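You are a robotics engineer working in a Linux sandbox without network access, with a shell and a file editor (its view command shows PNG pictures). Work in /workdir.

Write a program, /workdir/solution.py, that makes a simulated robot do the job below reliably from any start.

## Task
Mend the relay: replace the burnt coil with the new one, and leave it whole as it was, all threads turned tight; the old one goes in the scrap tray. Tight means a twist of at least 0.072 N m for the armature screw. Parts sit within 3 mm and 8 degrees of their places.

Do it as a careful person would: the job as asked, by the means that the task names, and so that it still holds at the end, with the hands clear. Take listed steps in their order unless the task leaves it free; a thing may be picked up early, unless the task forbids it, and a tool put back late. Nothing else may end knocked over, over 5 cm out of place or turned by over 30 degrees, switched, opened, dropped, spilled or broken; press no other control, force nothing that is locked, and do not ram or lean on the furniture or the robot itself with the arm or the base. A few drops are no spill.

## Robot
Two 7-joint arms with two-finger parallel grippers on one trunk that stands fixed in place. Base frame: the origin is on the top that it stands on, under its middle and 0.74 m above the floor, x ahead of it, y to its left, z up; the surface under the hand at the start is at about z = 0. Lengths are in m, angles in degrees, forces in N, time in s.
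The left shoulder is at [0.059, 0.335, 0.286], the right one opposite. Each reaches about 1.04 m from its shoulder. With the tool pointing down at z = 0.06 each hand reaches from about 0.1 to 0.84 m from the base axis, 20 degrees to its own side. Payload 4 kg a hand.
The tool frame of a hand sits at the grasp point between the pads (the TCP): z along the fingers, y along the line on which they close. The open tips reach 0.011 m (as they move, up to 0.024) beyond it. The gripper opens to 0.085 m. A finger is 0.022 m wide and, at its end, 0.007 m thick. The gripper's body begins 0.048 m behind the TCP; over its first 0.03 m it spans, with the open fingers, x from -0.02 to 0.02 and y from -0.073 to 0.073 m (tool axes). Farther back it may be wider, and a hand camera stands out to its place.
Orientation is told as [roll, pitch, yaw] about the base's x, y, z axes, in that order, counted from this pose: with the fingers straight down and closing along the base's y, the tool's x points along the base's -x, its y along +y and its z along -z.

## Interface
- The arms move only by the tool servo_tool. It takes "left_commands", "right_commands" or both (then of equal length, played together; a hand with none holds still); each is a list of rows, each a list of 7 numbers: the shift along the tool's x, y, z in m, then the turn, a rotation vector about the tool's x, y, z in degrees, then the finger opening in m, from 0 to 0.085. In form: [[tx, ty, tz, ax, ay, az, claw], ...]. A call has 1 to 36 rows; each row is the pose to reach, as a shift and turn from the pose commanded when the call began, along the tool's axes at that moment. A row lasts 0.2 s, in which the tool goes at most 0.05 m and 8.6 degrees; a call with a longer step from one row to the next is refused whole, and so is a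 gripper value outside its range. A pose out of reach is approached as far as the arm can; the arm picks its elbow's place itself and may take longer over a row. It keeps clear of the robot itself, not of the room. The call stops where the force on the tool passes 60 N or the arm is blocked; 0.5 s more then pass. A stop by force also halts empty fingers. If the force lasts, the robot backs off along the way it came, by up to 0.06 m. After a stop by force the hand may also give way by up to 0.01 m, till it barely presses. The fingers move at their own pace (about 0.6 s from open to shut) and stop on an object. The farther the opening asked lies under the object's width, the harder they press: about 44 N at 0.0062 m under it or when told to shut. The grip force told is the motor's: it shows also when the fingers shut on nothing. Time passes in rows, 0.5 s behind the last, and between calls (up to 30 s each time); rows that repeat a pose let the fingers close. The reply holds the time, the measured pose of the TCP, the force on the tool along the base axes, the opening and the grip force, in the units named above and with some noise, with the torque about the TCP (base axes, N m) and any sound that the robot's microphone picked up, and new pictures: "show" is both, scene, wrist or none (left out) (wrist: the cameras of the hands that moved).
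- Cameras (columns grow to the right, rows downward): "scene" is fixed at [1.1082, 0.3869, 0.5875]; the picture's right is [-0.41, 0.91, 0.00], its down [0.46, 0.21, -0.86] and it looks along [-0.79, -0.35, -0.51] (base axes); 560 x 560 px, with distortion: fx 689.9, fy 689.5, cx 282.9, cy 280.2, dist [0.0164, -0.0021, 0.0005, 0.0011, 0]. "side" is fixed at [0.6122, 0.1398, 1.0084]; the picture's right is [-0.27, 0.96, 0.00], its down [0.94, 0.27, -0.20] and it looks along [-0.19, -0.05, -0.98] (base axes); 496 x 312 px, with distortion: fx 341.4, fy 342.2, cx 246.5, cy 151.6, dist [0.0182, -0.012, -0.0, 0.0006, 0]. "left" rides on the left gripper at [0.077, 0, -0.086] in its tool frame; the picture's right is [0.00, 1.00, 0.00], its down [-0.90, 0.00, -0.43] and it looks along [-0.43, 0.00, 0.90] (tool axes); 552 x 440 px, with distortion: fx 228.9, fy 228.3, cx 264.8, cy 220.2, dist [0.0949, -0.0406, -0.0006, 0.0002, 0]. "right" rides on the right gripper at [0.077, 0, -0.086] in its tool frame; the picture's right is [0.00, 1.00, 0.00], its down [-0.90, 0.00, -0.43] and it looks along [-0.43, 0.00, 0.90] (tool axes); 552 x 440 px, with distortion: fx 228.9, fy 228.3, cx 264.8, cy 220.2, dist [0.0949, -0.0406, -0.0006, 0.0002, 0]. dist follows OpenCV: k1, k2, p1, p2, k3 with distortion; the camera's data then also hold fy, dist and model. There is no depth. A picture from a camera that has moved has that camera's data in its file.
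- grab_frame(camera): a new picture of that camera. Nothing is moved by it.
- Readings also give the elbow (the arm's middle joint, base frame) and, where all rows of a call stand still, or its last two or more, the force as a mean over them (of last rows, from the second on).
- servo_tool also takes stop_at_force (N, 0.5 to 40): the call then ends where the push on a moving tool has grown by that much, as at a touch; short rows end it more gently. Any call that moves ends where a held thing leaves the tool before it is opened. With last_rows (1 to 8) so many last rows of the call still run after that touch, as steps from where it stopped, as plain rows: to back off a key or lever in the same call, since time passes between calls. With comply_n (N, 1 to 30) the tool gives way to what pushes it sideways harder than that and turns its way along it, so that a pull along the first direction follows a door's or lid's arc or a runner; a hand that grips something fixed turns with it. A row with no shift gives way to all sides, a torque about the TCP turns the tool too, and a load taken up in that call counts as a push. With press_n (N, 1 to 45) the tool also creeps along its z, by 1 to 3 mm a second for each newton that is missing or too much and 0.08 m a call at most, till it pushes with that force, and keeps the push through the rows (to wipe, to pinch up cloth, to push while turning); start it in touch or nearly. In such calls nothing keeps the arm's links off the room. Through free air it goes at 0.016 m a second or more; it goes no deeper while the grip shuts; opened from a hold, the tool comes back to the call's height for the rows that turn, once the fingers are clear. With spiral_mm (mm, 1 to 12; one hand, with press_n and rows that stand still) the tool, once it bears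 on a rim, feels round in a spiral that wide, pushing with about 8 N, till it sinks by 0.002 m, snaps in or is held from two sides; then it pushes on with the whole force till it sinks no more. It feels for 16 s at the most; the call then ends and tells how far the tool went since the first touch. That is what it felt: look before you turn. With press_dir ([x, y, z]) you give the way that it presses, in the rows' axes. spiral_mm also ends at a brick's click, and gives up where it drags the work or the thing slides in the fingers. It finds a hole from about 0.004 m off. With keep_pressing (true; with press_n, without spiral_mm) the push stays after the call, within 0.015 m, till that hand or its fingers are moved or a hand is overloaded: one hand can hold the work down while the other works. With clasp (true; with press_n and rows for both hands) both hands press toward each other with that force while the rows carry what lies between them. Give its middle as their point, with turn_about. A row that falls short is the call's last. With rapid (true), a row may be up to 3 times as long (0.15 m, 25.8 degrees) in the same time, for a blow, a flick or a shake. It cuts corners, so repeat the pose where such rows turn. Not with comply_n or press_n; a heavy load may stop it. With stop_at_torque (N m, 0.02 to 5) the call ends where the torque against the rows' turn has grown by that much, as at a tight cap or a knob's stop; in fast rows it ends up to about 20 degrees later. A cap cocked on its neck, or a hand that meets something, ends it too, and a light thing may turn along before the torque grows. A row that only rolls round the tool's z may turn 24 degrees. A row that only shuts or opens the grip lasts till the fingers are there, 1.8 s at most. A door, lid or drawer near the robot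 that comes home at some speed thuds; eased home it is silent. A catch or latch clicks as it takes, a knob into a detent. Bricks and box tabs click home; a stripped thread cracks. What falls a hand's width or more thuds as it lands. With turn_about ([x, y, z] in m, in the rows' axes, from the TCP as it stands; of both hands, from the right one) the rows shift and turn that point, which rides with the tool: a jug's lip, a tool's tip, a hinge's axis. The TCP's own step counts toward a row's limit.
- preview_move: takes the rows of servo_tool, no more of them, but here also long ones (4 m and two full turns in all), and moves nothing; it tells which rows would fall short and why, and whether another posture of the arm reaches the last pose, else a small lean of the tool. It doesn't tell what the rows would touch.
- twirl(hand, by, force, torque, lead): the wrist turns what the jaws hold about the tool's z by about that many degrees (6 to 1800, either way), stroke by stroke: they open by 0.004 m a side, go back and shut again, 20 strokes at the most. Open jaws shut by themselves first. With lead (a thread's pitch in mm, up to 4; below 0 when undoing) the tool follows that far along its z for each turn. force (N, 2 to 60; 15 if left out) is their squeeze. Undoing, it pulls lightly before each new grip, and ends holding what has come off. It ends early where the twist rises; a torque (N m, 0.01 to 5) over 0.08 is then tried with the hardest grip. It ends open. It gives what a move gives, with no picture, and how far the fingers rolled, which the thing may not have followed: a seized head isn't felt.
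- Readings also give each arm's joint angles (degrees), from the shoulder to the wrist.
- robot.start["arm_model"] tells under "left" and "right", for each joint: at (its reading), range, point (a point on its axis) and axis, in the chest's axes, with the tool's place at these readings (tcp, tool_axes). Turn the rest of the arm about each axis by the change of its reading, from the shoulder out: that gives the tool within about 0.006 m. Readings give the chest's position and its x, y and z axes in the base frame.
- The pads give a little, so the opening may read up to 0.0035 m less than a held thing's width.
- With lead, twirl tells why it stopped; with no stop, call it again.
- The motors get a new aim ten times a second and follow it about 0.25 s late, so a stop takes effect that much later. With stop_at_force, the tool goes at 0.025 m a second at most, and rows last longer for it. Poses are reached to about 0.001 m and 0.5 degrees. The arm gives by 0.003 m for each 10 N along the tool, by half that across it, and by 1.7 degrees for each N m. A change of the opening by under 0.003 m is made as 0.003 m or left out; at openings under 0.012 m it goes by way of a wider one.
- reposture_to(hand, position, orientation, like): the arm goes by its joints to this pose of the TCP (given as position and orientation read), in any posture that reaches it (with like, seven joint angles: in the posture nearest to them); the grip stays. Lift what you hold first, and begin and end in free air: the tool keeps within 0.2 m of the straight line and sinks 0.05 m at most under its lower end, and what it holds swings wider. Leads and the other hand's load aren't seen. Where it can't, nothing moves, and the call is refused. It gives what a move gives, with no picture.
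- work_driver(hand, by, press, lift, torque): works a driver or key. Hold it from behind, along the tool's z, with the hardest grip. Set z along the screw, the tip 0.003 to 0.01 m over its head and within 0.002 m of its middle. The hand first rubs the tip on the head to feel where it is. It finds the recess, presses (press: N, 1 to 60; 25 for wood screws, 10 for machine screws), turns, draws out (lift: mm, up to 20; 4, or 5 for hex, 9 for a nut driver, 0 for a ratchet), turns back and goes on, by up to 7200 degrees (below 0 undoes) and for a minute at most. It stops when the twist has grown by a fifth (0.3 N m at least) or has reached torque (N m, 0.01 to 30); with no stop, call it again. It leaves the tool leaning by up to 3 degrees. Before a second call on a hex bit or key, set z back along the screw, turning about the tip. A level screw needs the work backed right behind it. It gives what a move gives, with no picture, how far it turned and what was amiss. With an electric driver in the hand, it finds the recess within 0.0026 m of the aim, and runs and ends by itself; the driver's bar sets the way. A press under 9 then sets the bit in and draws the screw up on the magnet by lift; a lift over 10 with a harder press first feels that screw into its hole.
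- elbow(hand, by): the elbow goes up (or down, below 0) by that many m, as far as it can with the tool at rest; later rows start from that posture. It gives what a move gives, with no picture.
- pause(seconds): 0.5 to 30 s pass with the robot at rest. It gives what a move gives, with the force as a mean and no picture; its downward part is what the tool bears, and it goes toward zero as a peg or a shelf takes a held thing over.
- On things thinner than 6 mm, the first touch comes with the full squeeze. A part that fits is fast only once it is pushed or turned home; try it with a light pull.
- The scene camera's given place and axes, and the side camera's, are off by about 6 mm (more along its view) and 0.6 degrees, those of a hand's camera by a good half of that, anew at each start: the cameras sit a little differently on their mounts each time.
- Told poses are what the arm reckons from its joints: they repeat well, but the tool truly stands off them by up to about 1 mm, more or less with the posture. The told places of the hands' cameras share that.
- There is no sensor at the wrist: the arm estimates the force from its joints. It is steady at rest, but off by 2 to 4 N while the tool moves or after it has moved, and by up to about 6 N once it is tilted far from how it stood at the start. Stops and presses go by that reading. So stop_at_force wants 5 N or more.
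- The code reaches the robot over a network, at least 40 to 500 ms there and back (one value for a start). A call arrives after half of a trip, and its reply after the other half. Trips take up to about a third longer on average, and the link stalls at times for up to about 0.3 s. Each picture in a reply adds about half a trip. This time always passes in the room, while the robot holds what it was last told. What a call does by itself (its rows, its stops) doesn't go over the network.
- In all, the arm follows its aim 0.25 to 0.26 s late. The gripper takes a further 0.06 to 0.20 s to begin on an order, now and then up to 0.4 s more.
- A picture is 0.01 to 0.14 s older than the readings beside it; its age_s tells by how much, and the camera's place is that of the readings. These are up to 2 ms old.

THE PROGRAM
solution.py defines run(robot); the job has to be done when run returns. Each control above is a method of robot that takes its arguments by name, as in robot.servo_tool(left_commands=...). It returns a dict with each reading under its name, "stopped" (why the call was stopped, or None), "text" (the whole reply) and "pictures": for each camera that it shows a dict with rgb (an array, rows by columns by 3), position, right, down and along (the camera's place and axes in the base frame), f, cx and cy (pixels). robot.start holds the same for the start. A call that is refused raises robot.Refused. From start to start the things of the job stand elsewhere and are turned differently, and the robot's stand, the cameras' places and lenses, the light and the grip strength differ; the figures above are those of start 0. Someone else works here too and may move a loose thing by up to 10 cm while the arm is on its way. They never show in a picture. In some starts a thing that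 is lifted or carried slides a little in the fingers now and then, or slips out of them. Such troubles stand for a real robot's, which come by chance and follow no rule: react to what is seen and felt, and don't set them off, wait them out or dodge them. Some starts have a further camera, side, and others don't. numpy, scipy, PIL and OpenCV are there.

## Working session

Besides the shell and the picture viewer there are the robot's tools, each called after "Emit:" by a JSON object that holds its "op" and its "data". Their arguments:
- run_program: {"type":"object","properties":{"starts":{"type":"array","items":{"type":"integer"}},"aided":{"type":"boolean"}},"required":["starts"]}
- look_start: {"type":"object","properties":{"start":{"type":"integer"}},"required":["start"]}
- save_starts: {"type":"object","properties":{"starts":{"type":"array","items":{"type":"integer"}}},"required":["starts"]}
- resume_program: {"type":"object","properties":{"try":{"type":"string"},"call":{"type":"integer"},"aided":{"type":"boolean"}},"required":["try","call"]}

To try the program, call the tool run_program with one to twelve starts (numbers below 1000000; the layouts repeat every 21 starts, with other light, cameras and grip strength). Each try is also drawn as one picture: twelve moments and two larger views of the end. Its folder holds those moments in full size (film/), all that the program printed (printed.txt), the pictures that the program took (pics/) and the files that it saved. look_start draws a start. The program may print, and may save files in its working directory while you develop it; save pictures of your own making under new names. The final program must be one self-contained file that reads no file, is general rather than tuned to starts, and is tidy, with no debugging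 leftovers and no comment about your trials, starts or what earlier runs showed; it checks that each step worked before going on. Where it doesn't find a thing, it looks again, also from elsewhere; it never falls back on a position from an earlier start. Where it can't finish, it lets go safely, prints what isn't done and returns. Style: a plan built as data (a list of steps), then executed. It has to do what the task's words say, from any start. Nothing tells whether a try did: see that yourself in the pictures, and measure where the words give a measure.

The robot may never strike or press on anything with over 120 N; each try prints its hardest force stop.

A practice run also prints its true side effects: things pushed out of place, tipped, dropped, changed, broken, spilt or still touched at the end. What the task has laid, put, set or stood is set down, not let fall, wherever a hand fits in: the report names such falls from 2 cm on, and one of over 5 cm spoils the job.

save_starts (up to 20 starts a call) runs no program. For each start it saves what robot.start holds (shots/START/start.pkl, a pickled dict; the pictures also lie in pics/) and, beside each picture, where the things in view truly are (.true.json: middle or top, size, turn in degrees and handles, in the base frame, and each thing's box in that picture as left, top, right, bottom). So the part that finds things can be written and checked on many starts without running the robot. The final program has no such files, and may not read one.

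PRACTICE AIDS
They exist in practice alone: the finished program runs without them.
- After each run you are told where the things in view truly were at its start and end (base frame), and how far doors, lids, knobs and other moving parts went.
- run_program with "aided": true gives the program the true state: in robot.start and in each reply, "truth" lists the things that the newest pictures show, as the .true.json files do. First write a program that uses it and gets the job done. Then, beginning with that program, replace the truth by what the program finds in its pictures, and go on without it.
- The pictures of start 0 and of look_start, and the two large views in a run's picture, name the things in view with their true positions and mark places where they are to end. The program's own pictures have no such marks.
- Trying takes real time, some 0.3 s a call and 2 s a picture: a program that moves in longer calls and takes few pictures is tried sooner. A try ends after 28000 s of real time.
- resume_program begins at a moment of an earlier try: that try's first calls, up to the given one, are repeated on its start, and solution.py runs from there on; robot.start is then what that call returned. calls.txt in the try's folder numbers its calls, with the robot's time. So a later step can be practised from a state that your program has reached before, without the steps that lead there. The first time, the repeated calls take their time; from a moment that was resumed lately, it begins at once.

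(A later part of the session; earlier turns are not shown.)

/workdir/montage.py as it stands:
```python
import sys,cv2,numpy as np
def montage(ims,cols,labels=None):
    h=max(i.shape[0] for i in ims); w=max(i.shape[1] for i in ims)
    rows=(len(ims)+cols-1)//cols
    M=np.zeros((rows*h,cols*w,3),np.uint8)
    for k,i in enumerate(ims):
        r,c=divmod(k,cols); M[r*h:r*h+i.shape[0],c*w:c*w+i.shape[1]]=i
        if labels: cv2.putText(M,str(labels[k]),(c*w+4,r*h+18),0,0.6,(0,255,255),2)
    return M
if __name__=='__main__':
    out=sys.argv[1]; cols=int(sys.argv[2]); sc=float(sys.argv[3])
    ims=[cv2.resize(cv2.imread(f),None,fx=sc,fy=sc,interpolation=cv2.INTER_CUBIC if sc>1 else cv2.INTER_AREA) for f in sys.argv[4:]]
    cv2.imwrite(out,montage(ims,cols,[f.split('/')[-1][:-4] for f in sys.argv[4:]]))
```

```bash
cd /workdir && cat dev/a_job.py dev/a_log.py
```

```text
CAMERA_MOUNT=frame((.077,0,-.086),Rotation.from_matrix(np.array([[0,1,0],[-.903,0,-.43],[-.43,0,.903]]).T).as_matrix())
class View:
    def __init__(s,pic,hand): s.pic=pic
class Hand(Hand):
    def see(s,name,*goals):
        v=s.look(*goals); s.link.save(name,s.side,v.pic)
    def say(s,*a): s.link.log(*a,s.side,s.read('position'),s.read('orientation'),'F',s.read('wrist_force'),'w',s.width,'q',np.round(s.read('joint angles')).astype(int))
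DRV,COV,ARM,OLD,NEW='cross screwdriver','relay cover','relay armature','burnt coil','coil'
SHORT={DRV:'drv',COV:'cov',ARM:'arm',OLD:'old',NEW:'new'}
class Job:
    def __init__(s,robot):
        s.k=Link(robot); s.L=Hand(s.k,'left'); s.R=Hand(s.k,'right'); s.T=s.k.truth; s.home=None
    def tc(s,n): return vec(*s.T[n]['centre'])
    def tt(s,*ns):
        for n in ns: t=s.T[n]; s.k.log('TRUE',n,t['centre'],t['yaw'],t['tilt'])
    def rel(s,x,y,z): return s.c+vec(x,y,z)
    def survey(s):
        L,R=s.L,s.R; s.c=s.tc(COV)*[1,1,0]
        s.park=down((.42,-.29,.42),180)
        R.rise(.40); R.travel(s.park); R.say('park')
        L.travel(down((.32,s.c[1]+.06,.32))); L.see('survey_near')
        L.see('survey_far',down((s.c[0]+.1,s.c[1]+.06,.28),10,-15))
        s.calib(L,'cal')
        s.spots={COV:s.rel(.07,.2,0),ARM:s.rel(.0,.1,0),NEW:s.rel(-.05,.18,0)}
    def calposes(s,h):
        t=s.rel(0,0,.04)
        return [h.aimed(t,d,h.leaning(t,lean,roll)) for roll,lean,d in[(150,10,.27),(60,5,.2),(-30,15,.2),(-120,5,.2),(-120,20,.28)]]
    def calib(s,h,name):
        for i,G in enumerate(s.calposes(h)):
            if i==0: h.travel(G)
            h.see(f'{name}{i}',G)
    def take(s,name,G,opening,width,lift,h=None,above=.05):
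        h=h or s.L; h.opening=opening; n=SHORT[name]; seen=s.tc(name) if s.seen is None else s.seen
        h.see('pre_'+n,G@shift(z=-above))
        if norm(s.tc(name)-seen)>.004: raise Retry('moved before')
        rep=h.send([shift(z=(above-.001)*i/12) for i in range(1,13)],stop_at_force=8)
        if rep['stopped']: h.say('descent stopped'); h.slide(.05,.02); raise Retry('touch')
        h.settle(G); h.see('at_'+n)
        if norm(s.tc(name)-seen)>.004: h.slide(.05,.02); raise Retry('moved late')
        h.grip(0); h.say('grip '+n)
        if abs(h.width-width)>.004: h.grip(opening); h.slide(.06,.02); raise Retry('width')
        h.hold=h.width; s.k.held[name]=h.side; h.see('grip_'+n)
        rep=h.slide(.01,.002)
        h.see('held_'+n,shift(z=lift)@G)
    def put(s,name,G,opening,h=None,over=.012,back=.06):
        h=h or s.L; h.see('low_'+SHORT[name],shift(z=over)@G); h.settle(shift(z=over)@G)
        rep=h.slide(-over-.012,.001,stop_at_force=5); h.say('down',(h.pose[2,3]-G[2,3]).round(4),bool(rep['stopped']))
        s.k.held.pop(name,None); h.grip(opening); h.see('put_'+SHORT[name],h.pose@shift(z=-back)); s.tt(name)
    def retry(s,f,name):
        for i in range(3):
            try: return f()
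            except Retry as e:
                s.k.log('RETRY',e); s.L.say(''); s.R.say('')
                if s.L.hold or s.R.hold: raise Stuck('holding')
                s.k.held.clear()
                for h in(s.L,s.R): h.opening=.085; h.see('lost_'+h.side); h.rise(.22)
                s.R.rise(.3); s.R.travel(s.park)
                s.L.travel(down(s.rel(-.05,.08,.3))); s.L.see('lost')
                s.tt(name,'armature screw'); p=s.tc(name)
                if p[2]<-.01: raise Stuck('fell off')
                if isinstance(e,Slipped) and p[0]>.3:
                    for j,y in enumerate((90,180)): s.L.see(f'lost{j}',s.L.aimed(p,.24,facing(0,0,y)))
                if name!=DRV and s.T[name]['tilt']>20: raise Stuck('tipped '+name)
        raise Stuck(name)
    def cover_off(s):
        L=s.L; s.seen=s.tc(COV); G=down(s.seen+[0,0,.015],wrap(s.T[COV]['yaw'],180)+180)
        L.travel(at_height(G,.2)); s.take(COV,G,.085,.055,.075 if s.seen[2]>.05 else .02)
        P=down(s.spots[COV]+[0,0,.051],180); L.move(at_height(P,L.pose[2,3])); s.put(COV,P,.085)
        L.see('parked_cov',at_height(P,.2))
    def poses(s):
        give=frame((.35,s.c[1]+.15,.15),rot(0,0,8)@rot(45,0,0)@facing(0,0,90))
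        R2=give[:3,:3]@rot(0,-3.3,0); d=R2[:,0]; z=R2[:,2]
        return give,frame(give[:3,3]+.0125*give[:3,2]-.047*d,np.array([np.cross(d,z),-z,d]).T)
    def stand_by(s):
        s.L.rise(.2); s.L.travel(down((.48,s.c[1]+.33,.3),180))
    def fetch(s):
        L,R=s.L,s.R; L.opening=.05; s.stand_by(); R.opening=.085
        if s.home is None: s.calib(R,'rcal')
        t=s.T[DRV]; s.seen=s.tc(DRV); yaw=t['yaw']
        G=down(s.seen*[1,1,0]+rot(0,0,yaw)@vec(-.019,0,.026),yaw+180)
        if s.home is None: s.home=G
        R.travel(at_height(G,.2)); R.see('drv_far'); R.say('over driver')
        s.take(DRV,G,.06,.028,.07,R)
        give,take=s.poses()
        R.rise(.15); R.travel(give); R.settle(give); R.see('give'); R.say('give')
        o=apply(inv(R.pose),s.tc(DRV))-[.019,0,.0105]
        if norm(o)>.002: take=frame(give[:3,:3]@o)@take
        L.travel(take@shift(z=-.1)); L.see('pre_take',take@shift(z=-.07)); L.say('pre take')
        L.move(take@shift(z=-.01),step=.02); L.move(take,step=.005,rest=1); L.settle(take); R.check_hold(); L.grip(0); L.say('taken'); L.hold=L.width
        s.k.held[DRV]='left'; R.grip(.06)
        R.see('tip0',give@shift(z=-.07),give@shift(.06,0,-.07)); L.see('ltip')
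        for a in(90,-90):
            L.move(*([take] if a<0 else []),take@turn(z=a),rest=2); R.see(f'tip{a}')
        R.move(give@shift(0,0,-.14)); R.rise(.33); R.travel(s.park)
    def give_back(s):
        L,R=s.L,s.R; give,take=s.poses()
        L.slide(.04,.01); L.see('ltip_after')
        o=apply(inv(L.pose),s.tc(DRV)); t2=take@shift(z=.168-o[2]-.1023)
        L.travel(shift(z=.06)@t2); L.move(t2,rest=1); L.settle(t2); L.say('offer')
        R.opening=.06; R.travel(at_height(give@shift(z=-.14),.33)); R.see('pre_back',give@shift(z=-.14),give@shift(z=-.07))
        R.move(give@shift(z=-.01),step=.02); R.move(give,step=.005,rest=1); R.settle(give); L.check_hold(); R.grip(0); R.hold=R.width; R.say('back')
        s.k.held[DRV]='right'; L.grip(.05); L.move(t2@shift(z=-.1),step=.03); s.stand_by()
        R.see('back'); R.travel(at_height(s.home,.15)); s.put(DRV,s.home,.06,R)
        R.see('laid',at_height(s.home,.2)); R.travel(down((.36,-.08,.36),180)); R.travel(s.park)
    def strokes(s,sign,count):
        L=s.L; S='armature screw'; xy=s.rel(-.025,0,0); y0=60 if sign<0 else 240; good=0; k=0
        tries=[(0,0),(1,0),(-1,0),(0,1),(0,-1),(2,0),(-2,0),(0,2),(0,-2)]; tip=vec(0,0,.168)
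        def at(z,yaw): return down(xy+[0,0,z],yaw)@frame(-tip)
        L.move(shift(z=.07)@L.pose); L.travel(at(.15,y0)); L.see('over',at(.105,y0))
        for i in range(count+8):
            top=s.T[S]['foot_top_z'][1]; o=apply(inv(L.pose),s.tc(DRV))
            if abs(o[2]+.1023-tip[2])>.0015: tip[2]=o[2]+.1023
            tip[:2]=vec(*tries[k])*1e-3
            G=at(top+.004,y0); L.move(G,step=.01,rest=1); e0=apply(L.pose,tip)-apply(G,tip); L.settle(G,tip); e1=apply(L.pose,tip)-apply(G,tip)
            if i in(0,1,7,12): L.see(f'hover{i}')
            a0=s.T[S]['yaw']; kw=dict(stop_at_torque=.3) if sign>0 else {}; t0=L.read('wrist_torque')[2]
            rep=L.send([STILL]*5+[turn(z=sign*179.9*j/22) for j in range(1,23)],press_n=6,turn_about=tip.tolist(),**kw)
            ze=apply(L.pose,tip); d=(-sign*(s.T[S]['yaw']-a0))%360
            s.k.log(f'stroke {i} k{k} e',(e0*1e3).round(1),(e1*1e3).round(1),f'L{tip[2]:.4f} end',((ze-xy)*1e3).round(1),'d',d,'top',s.T[S]['foot_top_z'][1],'F',L.read('wrist_force'),'Tz',t0,L.read('wrist_torque')[2],(rep['stopped'] or '')[:90])
            if rep['stopped']:
                s.k.call('pause',seconds=.6); s.k.log('tight',L.read('wrist_torque'),heading(L.pose)); s.tt(S); L.see('tight'); L.slide(.012,.003); return
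            if i in(0,1,12): L.see(f'seated{i}')
            if 60<d<300: good+=1
            else: k=(k+1)%9
            L.slide(.008,.003)
            if good>=count: return
            L.send([turn(z=-sign*179.9*j/9) for j in range(1,10)]+[turn(z=-sign*179.9)])
        raise Stuck('strokes')
    def undo(s):
        s.fetch(); s.strokes(-1,15); s.give_back()
    def tighten(s):
        s.fetch(); s.strokes(1,20); s.give_back()
    def armature_off(s):
        L=s.L; s.seen=s.tc(ARM); yaw=wrap(s.T[ARM]['yaw']-180)
        G=down(s.seen*[1,1,0]+rot(0,0,yaw)@vec(.006,0,s.T[ARM]['foot_top_z'][0]+.0255),yaw)
        L.opening=.085; L.travel(at_height(G,.2)); L.see('loose')
        s.take(ARM,G,.045,.022,.022)
        P=down(s.spots[ARM]+[0,0,.0255],20); L.move(at_height(P,L.pose[2,3])); s.put(ARM,P,.045); s.tt('armature screw')
    def burnt_out(s):
        L=s.L; s.seen=s.tc(OLD); L.rise(.17)
        G=down(s.seen+[0,0,.019],180); L.travel(at_height(G,.18)); L.see('bare'); s.take(OLD,G,.055,.034,.062 if s.seen[2]>.045 else .1)
        t=s.tc('scrap tray'); yaw=wrap(s.T['scrap tray']['yaw'],180); p=t+rot(0,0,yaw)@vec(.015,0,0)
        L.move(down(s.rel(-.09,0,.134),180)); L.see('over_tray',down((p[0],p[1],.13),yaw+180)); L.say('tray')
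        s.put(OLD,down((p[0],p[1],.044),yaw+180),.05,back=.1); L.see('in_tray',at_height(L.pose,.22))
    def stage(s):
        L=s.L; s.seen=k=s.tc(NEW); L.opening=.085
        r=k[:2]-[.059,.335]; far=norm(r); pitch=-float(np.clip((far-.64)*190,0,45)); yaw=math.degrees(math.atan2(r[1],r[0]))
        R=facing(0,pitch,yaw); L.rise(.2)
        if pitch>-8: R=facing(0,0,0)
        else: R=R@rot(0,0,180)
        G=frame(k+[0,0,.012],R)@shift(z=-.006); s.tt(NEW); s.k.log('pitch',pitch,yaw)
        L.travel(shift(z=.03)@G@shift(z=-.14)); L.see('new_far'); L.say('far')
        s.take(NEW,G,.06,.034,.04)
        H=inv(frame(s.tc(NEW)-[0,0,.021],rot(0,0,wrap(s.T[NEW]['yaw'],90))))@L.pose
        P=frame(s.spots[NEW])@H
        L.move(at_height(L.pose,.13),at_height(P,.13)); L.say('stage'); s.put(NEW,P,.06)
    def coil_in(s):
        L=s.L; s.seen=k=s.tc(NEW); y=wrap(s.T[NEW]['yaw'],90); L.opening=.085; L.rise(.17)
        for i,(a,p,d) in enumerate([(90,-33,.18),(135,-33,.18),(180,-33,.18)]):
            G=L.aimed(k,d,facing(0,p,y+a))
            if i==0: L.travel(shift(z=.06)@G)
            L.see(f'tabs{i}',G)
        y=wrap(s.T[NEW]['yaw'],180)+180; L.rise(.15)
        G=down(k+[0,0,.005],y); L.travel(at_height(G,.15)); s.take(NEW,G,.06,.036,.03)
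        P=down(s.rel(.006,0,.058),180)
        L.see('new_over',at_height(L.pose,.12),shift(z=.062)@P); s.tt(NEW)
        G=shift(z=.048)@P; L.move(G,step=.01,rest=1); L.settle(G,(0,0,.026))
        for i in range(2):
            rep=L.slide(-.028,.001,stop_at_force=6); L.say('insert',bool(rep['stopped'])); s.tt(NEW)
            if rep['stopped']: break
        if L.pose[2,3]>P[2,3]+.003:
            rep=L.send([STILL]*3,press_n=8,spiral_mm=4); L.say('spiral',rep['stopped']); s.tt(NEW)
        s.k.held.pop(NEW); L.grip(.055); L.slide(.08,.02); s.tt(NEW); L.opening=.085
        L.see('new_seated'); L.see('new_side',L.aimed(s.rel(.006,.018,.035),.17,facing(0,-25,270)))
        L.rise(.17)
    def inhand(s,name,nominal):
        o=apply(inv(s.L.pose),s.tc(name))-nominal
        return shift(-o[0]*(abs(o[0])>.0015),0,-o[2]*(abs(o[2])>.0015))
    def armature_on(s):
        L=s.L; s.seen=s.tc(ARM); yaw=wrap(s.T[ARM]['yaw']-180)
        G=down(s.seen*[1,1,0]+rot(0,0,yaw)@vec(.006,0,.0255),yaw)
        L.travel(at_height(G,.17)); L.see('arm_far')
        s.take(ARM,G,.045,.022,.1)
        P=down(s.rel(.008,0,.1025)); L.see('arm_over',shift(z=.023)@P)
        s.put(ARM,P@s.inhand(ARM,[.006,0,.019]),.045); s.tt('armature screw')
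    def cover_on(s):
        L=s.L; s.seen=s.tc(COV); L.opening=.085
        G=down(s.seen+[0,0,.015],wrap(s.T[COV]['yaw'],180)+180)
        L.travel(at_height(G,.2)); L.see('cov_far')
        s.take(COV,G,.085,.055,.104)
        P=down(s.rel(0,0,.075),180); L.see('cov_over',shift(z=.08)@P); P=P@s.inhand(COV,[0,0,.015])
        G=shift(z=.014)@P; L.move(G,step=.008,rest=1); L.settle(G,(0,0,.05)); L.see('cov_low')
        rep=L.slide(-.02,.001,stop_at_force=6); L.say('cover touch',bool(rep['stopped'])); s.tt(COV)
        for f in(15,30,45):
            rep=L.send([STILL]*5,press_n=f); L.say('press',f); s.tt(COV)
        s.k.held.pop(COV); L.grip(.085); L.slide(.1,.02); L.see('done'); s.tt(COV,NEW,ARM,'armature screw',OLD,DRV)
PLAN=[('survey',COV),('cover_off',COV),('undo',DRV),('armature_off',ARM),('burnt_out',OLD),('stage',NEW),('coil_in',NEW),('armature_on',ARM),('tighten',DRV),('cover_on',COV)]
def run(robot):
    j=Job(robot)
    try:
        for step,name in PLAN:
            j.k.tag=step; j.retry(getattr(j,step),name)
    except (Stuck,Retry) as e: print('STUCK',e)
    print('END',j.k.calls,j.k.readings['time_s'],'elbow',j.k.elb)


# ---- development only: logging and truth
import pickle
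np.set_printoptions(precision=4,suppress=True,linewidth=220)
class Link(Link):
    def __init__(s,robot):
        super().__init__(robot); s.truth={}; s.n=0; s.calls=0; s.rest={}; s.held={}; s.tag=''; s.note(robot.start); s.elb=0
    def call(s,name,**k):
        try: rep=super().call(name,**k)
        except s.robot.Refused as e:
            s.log('REFUSED',name,str(e)[:200]); raise
        s.calls+=1; s.note(rep); s.elb=min(s.elb,rep['right_elbow'][1])
        odd=[l for l in rep['text'].split('\n') if l.strip() and not l.startswith(('left_','right_','chest','time_s','stopped in','picture','truth')) and not any(w in l for w in('joints allow','hardest press','stops so far'))]
        if odd and name!='reposture_to' or any('heard' in l for l in odd): s.log('TEXT',[l[:160] for l in odd])
        if name=='reposture_to':
            d=np.array(rep[k['hand']+'_joint angles'])-k['like']
            if abs(d).max()>5: s.log('POSTURE',k['hand'],d.round(0),odd)
        return rep
    def log(s,*a): print(f"[{s.calls} t{s.readings['time_s']:.0f} {s.tag}]",*a,flush=True)
    def note(s,rep):
        t=rep.get('truth') or []
        if isinstance(t,dict): t=t['things']
        for x in t:
            if 'centre' not in x: continue
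            n=x['name']; s.truth[n]=x; c=vec(*x['centre'])
            if n in s.held:
                h=s.held[n]; R=s.readings; o=apply(inv(frame(R[h+'_position'],facing(*R[h+'_orientation']))),c)
                old=s.rest.get((n,h))
                if old is None or np.abs(o-old).max()>.002:
                    s.log('INHAND' if old is None else 'SLIDE',n,h,(o*1e3).round(1),'' if old is None else ((o-old)*1e3).round(1),'yaw',x['yaw'],'tilt',x['tilt'],'z',c[2]); s.rest[n,h]=o
                s.rest.pop(n,None)
            else:
                s.rest.pop((n,'left'),None); s.rest.pop((n,'right'),None); old=s.rest.get(n)
                if old is None or np.abs(c-old).max()>.004:
                    if old is not None and n!='armature screw': s.log('MOVED',n,old,'->',c,'yaw',x['yaw'],'tilt',x['tilt'])
                    s.rest[n]=c
    def save(s,name,side,pic):
        pic=dict(pic); s.n+=1; pic['rgb']=cv2.imencode('.png',pic['rgb'])[1]
        pickle.dump(dict(pic=pic,side=side,last={k:v for k,v in s.readings.items() if k not in('pictures','text','truth')},truth=dict(s.truth)),open(f'S_{s.n:03d}_{name}.pkl','wb'))
```

```bash
cd /workdir && cat dev/lab.py dev/data.py dev/parts2.py dev/mk.sh py; ls runs; ls runs/021_start4 | head -150; cat shots/4/pics/000_scene.true.json 2>/dev/null | head -c 3500; ls shots/4 shots/4/pics
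```

```text
import sys,glob,pickle,time,os
sys.path.insert(0,'/workdir/dev')
from data import *
for m in os.environ.get('MODS','geom shape view parts find').split():
    exec(compile(open(f'/workdir/dev/m_{m}.py').read(),f'/workdir/dev/m_{m}.py','exec'))
np.set_printoptions(precision=2,suppress=True,linewidth=200)
NOM=frame((.077,0,-.086),Rotation.from_matrix(np.array([[0,1,0],[-.903,0,-.43],[-.43,0,.903]]).T).as_matrix())
class FH:
    def __init__(s,side): s.side=side; s.mount=NOM.copy(); s.balance=None
class Run:
    def __init__(s,name,cal=True):
        s.name=name.replace('/','_start'); s.h={k:FH(k) for k in('left','right')}; s.relay={}
        f=f'/workdir/runs/{s.name}/cal.pkl'
        if cal and os.path.exists(f):
            for k,(M,P) in pickle.load(open(f,'rb')).items(): s.h[k].mount=M; s.relay[k]=P
    def views(s,pat): return [s.load(f) for f in files(s.name,pat)]
    def view(s,pat,i=0): return s.load(files(s.name,pat)[i])
    def load(s,f):
        d=raw(f); h=s.h[d['side']]; L=d['last']; h.pose=frame(L[h.side+'_position'],facing(*L[h.side+'_orientation'])); h.width=L[h.side+'_gripper_width']
        v=View(d['pic'],h); v.truth=d.get("truth"); v.width=h.width; v.last=L; v.name=d['name']; v.poses={k:frame(L[k+'_position'],facing(*L[k+'_orientation'])) for k in s.h}; v.extra=d; return v
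def show(items,cols=3,W=560,fn='/workdir/m.png',dot=18,gamma=.75):
    ims=[];L=[]
    for v,uvs,box in items:
        if box is None:
            a=np.vstack(uvs); a=np.clip(a,0,v.size); c=(a.min(0)+a.max(0))/2; r=(a.max(0)-a.min(0)).max()/2+10
            box=[int(max(0,c[0]-r)),int(max(0,c[1]-r)),int(c[0]+r),int(c[1]+r)]
        x0,y0,x1,y1=box; im=v.rgb[y0:y1,x0:x1,::-1]; k=W/max(im.shape[:2])
        im=cv2.resize(im,None,fx=k,fy=k,interpolation=cv2.INTER_CUBIC); im=(255*(np.clip(im,0,255)/255.)**gamma).astype(np.uint8).copy()
        for uv,col in zip(uvs,[(0,255,0),(255,0,255),(255,255,0),(0,0,255)]):
            for u in uv: cv2.circle(im,(int(((u[0]-x0+.5)*k-.5)*16),int(((u[1]-y0+.5)*k-.5)*16)),dot,col,-1,cv2.LINE_AA,4)
        ims.append(im);L.append(v.name)
    cv2.imwrite(fn,montage(ims,cols,L))
def ov(v,sol,P,sp=3,others=()): return v.project(apply(P,v.outline(sol,P,sp,others)[0]))
def tc(v,n): return vec(*v.truth[n]['centre'])
DRV,COV,ARM,OLD,NEW='cross screwdriver','relay cover','relay armature','burnt coil','coil'
R21=[f'021/{n}' for n in(0,2,4,9,11,15,16,17)]
def joint(groups,geo0,gsig,reaches=(3,2.5,2,1.5,1.5,1.5),faint=1.,gap=.003):
    """groups: list of (sig, fn(g,x)->[(view,solids,pose,others)]); returns geometry and per-group parameters"""
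    names=list(geo0); g0=np.array([geo0[k] for k in names],float); g=g0.copy(); gs=np.array([gsig.get(k,gsig.get('*',1)) for k in names],float)
    X=[np.zeros(len(s)) for s,_ in groups]; ng=len(g)
    class G:
        def __init__(s,g): s.__dict__.update(zip(names,g))
    def pts(v,sol,P,eye):
        E=[s.edges(eye,gap) for s in sol]; return np.vstack([e[0] for e in E]),np.vstack([e[1] for e in E])
    for reach in reaches:
        B=[]
        for (sig,fn),x in zip(groups,X):
            sig=np.array(sig,float); K=[]; r=[]; st=[]
            for v,sol,P,oth in fn(G(g),x):
                eye=apply(inv(P),v.pose[:3,3]); p,t=pts(v,sol,P,eye); uv=v.project(apply(P,p)); a=v.project(apply(P,p+1e-3*t))-uv; l=np.linalg.norm(a,axis=1)
                if oth is None: ok=l>.2
                else: ok=v.visible(sol,P,p,oth)&(l>.25)
                n=a[ok,::-1]*(1,-1)/l[ok,None]; K.append((ok,uv[ok],n,eye))
                if ok.any(): o,s_=v.nearest_edges(uv[ok],n,reach); r.append(o); st.append(s_)
            r=np.concatenate(r); st=np.concatenate(st); J=[]
            for i in range(ng+len(x)):
                for h in(1e-3,-1e-3):
                    gg=g.copy(); xx=x.copy()
                    if i<ng: gg[i]+=h*gs[i]
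                    else: xx[i-ng]+=h*sig[i-ng]
                    d=[]
                    for (v,sol,P,oth),(ok,uv,n,eye) in zip(fn(G(gg),xx),K):
                        p=pts(v,sol,P,eye)[0]
                        if len(p)!=len(ok): d=None; break
                        d.append(((v.project(apply(P,p[ok]))-uv)*n).sum(1))
                    if d is not None: break
                J.append(np.concatenate(d)/h if d is not None else 0*r)
            B.append((r,st,np.array(J).T,sig))
        N=ng+sum(len(x) for x in X); z=np.zeros(N)
        for it in range(6):
            H=np.eye(N); b=np.zeros(N); b[:ng]=-(g-g0)/np.maximum(gs,1e-9); o=ng; res=[]
            for (r,st,J,sig),x in zip(B,X):
                ix=np.r_[:ng,o:o+len(x)]; e=r-J@z[ix]; w=np.minimum(st/faint,1)/(1+(e/(.3*reach))**2)**2; res.append((abs(e)<.8)&(st>.3*faint))
                H[np.ix_(ix,ix)]+=J.T@(w[:,None]*J); b[ix]+=J.T@(w*r); b[o:o+len(x)]-=x/np.maximum(sig,1e-12); o+=len(x)
            z=np.linalg.solve(H,b)
        g+=z[:ng]*gs; o=ng
        for (r,st,J,sig),x in zip(B,X): x+=z[o:o+len(x)]*sig; o+=len(x)
    print('share',np.round([np.mean(a) for a in res],2)); print({k:round(float(a),2) for k,a in zip(names,g)})
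    return G(g),X
import glob,pickle,sys,cv2,numpy as np
sys.path.insert(0,'/workdir')
from montage import montage
def files(run,pat='*'): return sorted(glob.glob(f'/workdir/runs/{run}/S_*_{pat}.pkl'))
def raw(f):
    d=pickle.load(open(f,'rb')); d['pic']['rgb']=cv2.imdecode(d['pic']['rgb'],1); d['name']=f.split('/')[-2].replace('_start','/')+' '+f.split('/')[-1][2:-4]; return d
def sheet(fs,cols=3,box=None,k=1,fn='/workdir/m.png'):
    ims=[];L=[]
    for f in fs:
        d=raw(f); im=d['pic']['rgb'][...,::-1]
        if box: im=im[box[1]:box[3],box[0]:box[2]]
        im=cv2.resize(im,None,fx=k,fy=k,interpolation=cv2.INTER_CUBIC); ims.append((255*(im/255.)**.8).astype(np.uint8)); L.append(d['name'])
    cv2.imwrite(fn,montage(ims,cols,L))
if __name__=='__main__':
    fs=[]
    for a in sys.argv[2:]:
        r,p=a.split(':')[:2]; i=int((a.split(':')+[0])[2]); fs.append(files(r.replace('/','_start'),p)[i])
    sheet(fs,int(sys.argv[1]))
from lab import *
def coil(g): return [Box((-g.f,g.f),(-g.f,g.f),(g.f0,g.f1)),Round(g.w,(g.f1,g.t0)),Round(g.t,(g.t0,g.t1)),Round(g.h,(g.t1-.01,g.t1+.01),rims=(False,True))]
def arm(g): return [Box((g.x0,g.x1),(-g.y,g.y),(g.z0,g.z)),Box((g.k0,g.k1),(-g.ky,g.ky),(g.z,g.kz)),Round(g.sr,(g.sz,g.sz+.02),at=(g.sx,0),rims=(False,True))]+[Box((g.k1,g.c1),sorted((s*g.cy0,s*g.cy1)),(g.z+.1,g.z+.1)) for s in(-1,1)]
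def cover(g): return [Box((-g.x,g.x),(-g.y,g.y),(g.z1,g.z1)),Box((-g.ix,g.ix),(-g.iy,g.iy),(g.z1,g.z1))]
items=[]
def go(model,geo,sig,pats,held,name,pose,runs,faint=1.,pick=(1,2),reach=(3,3,2,2,1.5,1.5,1.5)):
    groups=[]
    for n in runs:
        r=Run(n); V=[r.view(*p) for p in pats]; W=[r.view(*p) for p in held]; t=V[0].truth[name]; P=pose(vec(*t['centre']),t['yaw']); P[:3,3]+=r.relay['left'][:3,3]*[1,1,0]-np.round(r.relay['left'][:3,3],2)*[1,1,0]
        def fn(g,x,V=V,W=W,P=P):
            Q=P@nudge(x); H=inv(V[-1].tool)@Q; H=frame(H[:3,3]*[1,0,1]+[0,x[6],0],np.round(H[:3,:3]))
            return [(v,model(g),Q,()) for v in V]+[(v,model(g),v.tool@H,()) for v in W]
        groups.append(([.001,.001,.0003,0,0,1,.0003],fn))
    g,X=joint(groups,geo,sig,reach,faint); print((np.array(X)*([1e3]*3+[1]*3+[1e3]))[:,[0,1,2,5,6]].round(1).tolist())
    S=groups[1][1](g,X[1]); items.extend((v,[ov(v,s,P,4)],None) for v,s,P,o in [S[i] for i in pick])
F=['021/2','021/4','021/15','021/16']
go(coil,dict(f=17.8,f0=7.8,f1=12.5,w=16.3,t0=39,t=17.8,t1=41.8,h=4.3),{'*':1},[('tabs0',),('tabs1',),('tabs2',),('pre_new',-1),('at_new',-1)],[('held_new',-1),('new_over',)],NEW,lambda c,y:flat(c[0],c[1],0,y),F,pick=(0,3,4,5))
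go(arm,dict(x0=-41,x1=29.1,y=11.1,z0=0,z=3,k0=-12.7,k1=12.1,ky=11.2,kz=12.7,c1=27.9,cy0=4.7,cy1=9.3,sr=4,sz=4,sx=-33),{'*':1},[('arm_far',),('new_side',),('tabs1',),('pre_arm',-1),('at_arm',-1)],[('held_arm',-1),('arm_over',)],ARM,lambda c,y:flat(c[0],c[1],0,y+180)@shift(.006),F,pick=(0,3,4,5))
go(cover,dict(x=43.5,y=27.5,z1=70.4,ix=41,iy=25),{'*':1},[('cov_far',),('arm_far',),('loose',),('pre_cov',-1),('at_cov',-1)],[('held_cov',-1)],COV,lambda c,y:flat(c[0],c[1],0,y),F,.3,pick=(0,3,4,5),reach=(2,2,1.5,1.5,1.5))
show(items,4,480,dot=14)
#!/bin/bash
cat /workdir/dev/base.py - > /workdir/solution.py
#!/bin/bash
PYTHONPATH=/workdir/dev:$PYTHONPATH exec python "$@"
002_start0
003_start0
004_start0
005_start0
006_start0
007_start0
008_start0
009_start0
010_start0
011_start0
012_start0
013_start0
014_start0
015_start0
016_start0
017_start0
018_start0
019_start2
020_start0
020_start16
021_start0
021_start11
021_start15
021_start16
021_start17
021_start2
021_start4
021_start9
022_start15
023_start15
S_001_survey_near.pkl
S_002_survey_far.pkl
S_003_cal0.pkl
S_004_cal1.pkl
S_005_cal2.pkl
S_006_cal3.pkl
S_007_cal4.pkl
S_008_pre_cov.pkl
S_009_at_cov.pkl
S_010_grip_cov.pkl
S_011_held_cov.pkl
S_012_low_cov.pkl
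S_013_put_cov.pkl
S_014_parked_cov.pkl
S_015_rcal0.pkl
S_016_rcal1.pkl
S_017_rcal2.pkl
S_018_rcal3.pkl
S_019_rcal4.pkl
S_020_drv_far.pkl
S_021_pre_drv.pkl
S_022_at_drv.pkl
S_023_grip_drv.pkl
S_024_held_drv.pkl
S_025_give.pkl
S_026_pre_take.pkl
S_027_tip0.pkl
S_028_ltip.pkl
S_029_tip90.pkl
S_030_tip-90.pkl
S_031_over.pkl
S_032_hover0.pkl
S_033_seated0.pkl
S_034_hover1.pkl
S_035_seated1.pkl
S_036_hover7.pkl
S_037_hover12.pkl
S_038_seated12.pkl
S_039_ltip_after.pkl
S_040_pre_back.pkl
S_041_back.pkl
S_042_low_drv.pkl
S_043_put_drv.pkl
S_044_laid.pkl
S_045_loose.pkl
S_046_pre_arm.pkl
S_047_at_arm.pkl
S_048_grip_arm.pkl
S_049_held_arm.pkl
S_050_low_arm.pkl
S_051_put_arm.pkl
S_052_bare.pkl
S_053_pre_old.pkl
S_054_at_old.pkl
S_055_grip_old.pkl
S_056_held_old.pkl
S_057_over_tray.pkl
S_058_low_old.pkl
S_059_put_old.pkl
S_060_in_tray.pkl
S_061_new_far.pkl
S_062_pre_new.pkl
S_063_at_new.pkl
S_064_grip_new.pkl
S_065_held_new.pkl
S_066_low_new.pkl
S_067_put_new.pkl
S_068_tabs0.pkl
S_069_tabs1.pkl
S_070_tabs2.pkl
S_071_pre_new.pkl
S_072_at_new.pkl
S_073_grip_new.pkl
S_074_held_new.pkl
S_075_new_over.pkl
S_076_new_seated.pkl
S_077_new_side.pkl
S_078_arm_far.pkl
S_079_pre_arm.pkl
S_080_at_arm.pkl
S_081_grip_arm.pkl
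S_082_held_arm.pkl
S_083_arm_over.pkl
S_084_low_arm.pkl
S_085_put_arm.pkl
S_086_drv_far.pkl
S_087_pre_drv.pkl
S_088_at_drv.pkl
S_089_grip_drv.pkl
S_090_held_drv.pkl
S_091_give.pkl
S_092_pre_take.pkl
S_093_tip0.pkl
S_094_ltip.pkl
S_095_tip90.pkl
S_096_tip-90.pkl
S_097_over.pkl
S_098_hover0.pkl
S_099_seated0.pkl
S_100_hover1.pkl
S_101_seated1.pkl
S_102_hover7.pkl
S_103_hover12.pkl
S_104_tight.pkl
S_105_ltip_after.pkl
S_106_pre_back.pkl
S_107_back.pkl
S_108_low_drv.pkl
S_109_put_drv.pkl
S_110_laid.pkl
S_111_cov_far.pkl
S_112_pre_cov.pkl
S_113_at_cov.pkl
S_114_grip_cov.pkl
S_115_held_cov.pkl
S_116_cov_over.pkl
S_117_cov_low.pkl
S_118_done.pkl
cal.pkl
calls.txt
film
film.png
pics
printed.txt
solution.py
{"time_s": 0.0, "things": [{"name": "coil", "centre": [0.864, 0.262, 0.024], "size": [0.036, 0.036, 0.042], "yaw": 140.0, "tilt": 16, "foot_top_z": [-0.001, 0.05], "box": [247, 455, 277, 487]}, {"name": "relay armature", "centre": [0.552, 0.12, 0.084], "size": [0.07, 0.022, 0.013], "yaw": 180.0, "tilt": 0, "foot_top_z": [0.077, 0.09], "box": [257, 262, 285, 292]}, {"name": "relay cover", "centre": [0.55, 0.12, 0.06], "size": [0.087, 0.055, 0.072], "yaw": 180.0, "tilt": 0, "foot_top_z": [0.024, 0.096], "box": [247, 250, 295, 313]}, {"name": "burnt coil", "centre": [0.556, 0.12, 0.053], "size": [0.036, 0.036, 0.042], "yaw": 180.0, "tilt": 0, "foot_top_z": [0.032, 0.074], "box": [258, 275, 282, 301]}, {"name": "scrap tray", "top": [0.31, -0.008, 0.004], "size": [0.118, 0.088], "yaw": -167.0}, {"name": "cross screwdriver", "centre": [0.332, 0.174, 0.015], "size": [0.204, 0.034, 0.031], "yaw": -36.0, "tilt": 0, "foot_top_z": [0.0, 0.031], "handles": [[0.286, 0.207, 0.015]], "box": [299, 208, 383, 251]}, {"name": "scrap tray", "centre": [0.31, -0.008, 0.015], "size": [0.13, 0.1, 0.03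], "yaw": -167.0, "tilt": 0, "foot_top_z": [0.0, 0.03], "box": [241, 173, 297, 227]}, {"name": "leaflet", "centre": [0.669, -0.081, 0.133], "size": [0.42, 0.193, 0.265], "yaw": 176.0, "tilt": 0, "foot_top_z": [0.0, 0.265], "box": [-1, 130, 253, 418]}]}shots/4:
pics
start.pkl

shots/4/pics:
000_left.json
000_left.png
000_left.true.json
000_right.json
000_right.png
000_right.true.json
000_scene.json
000_scene.png
000_scene.true.json
000_side.json
000_side.png
000_side.true.json
```

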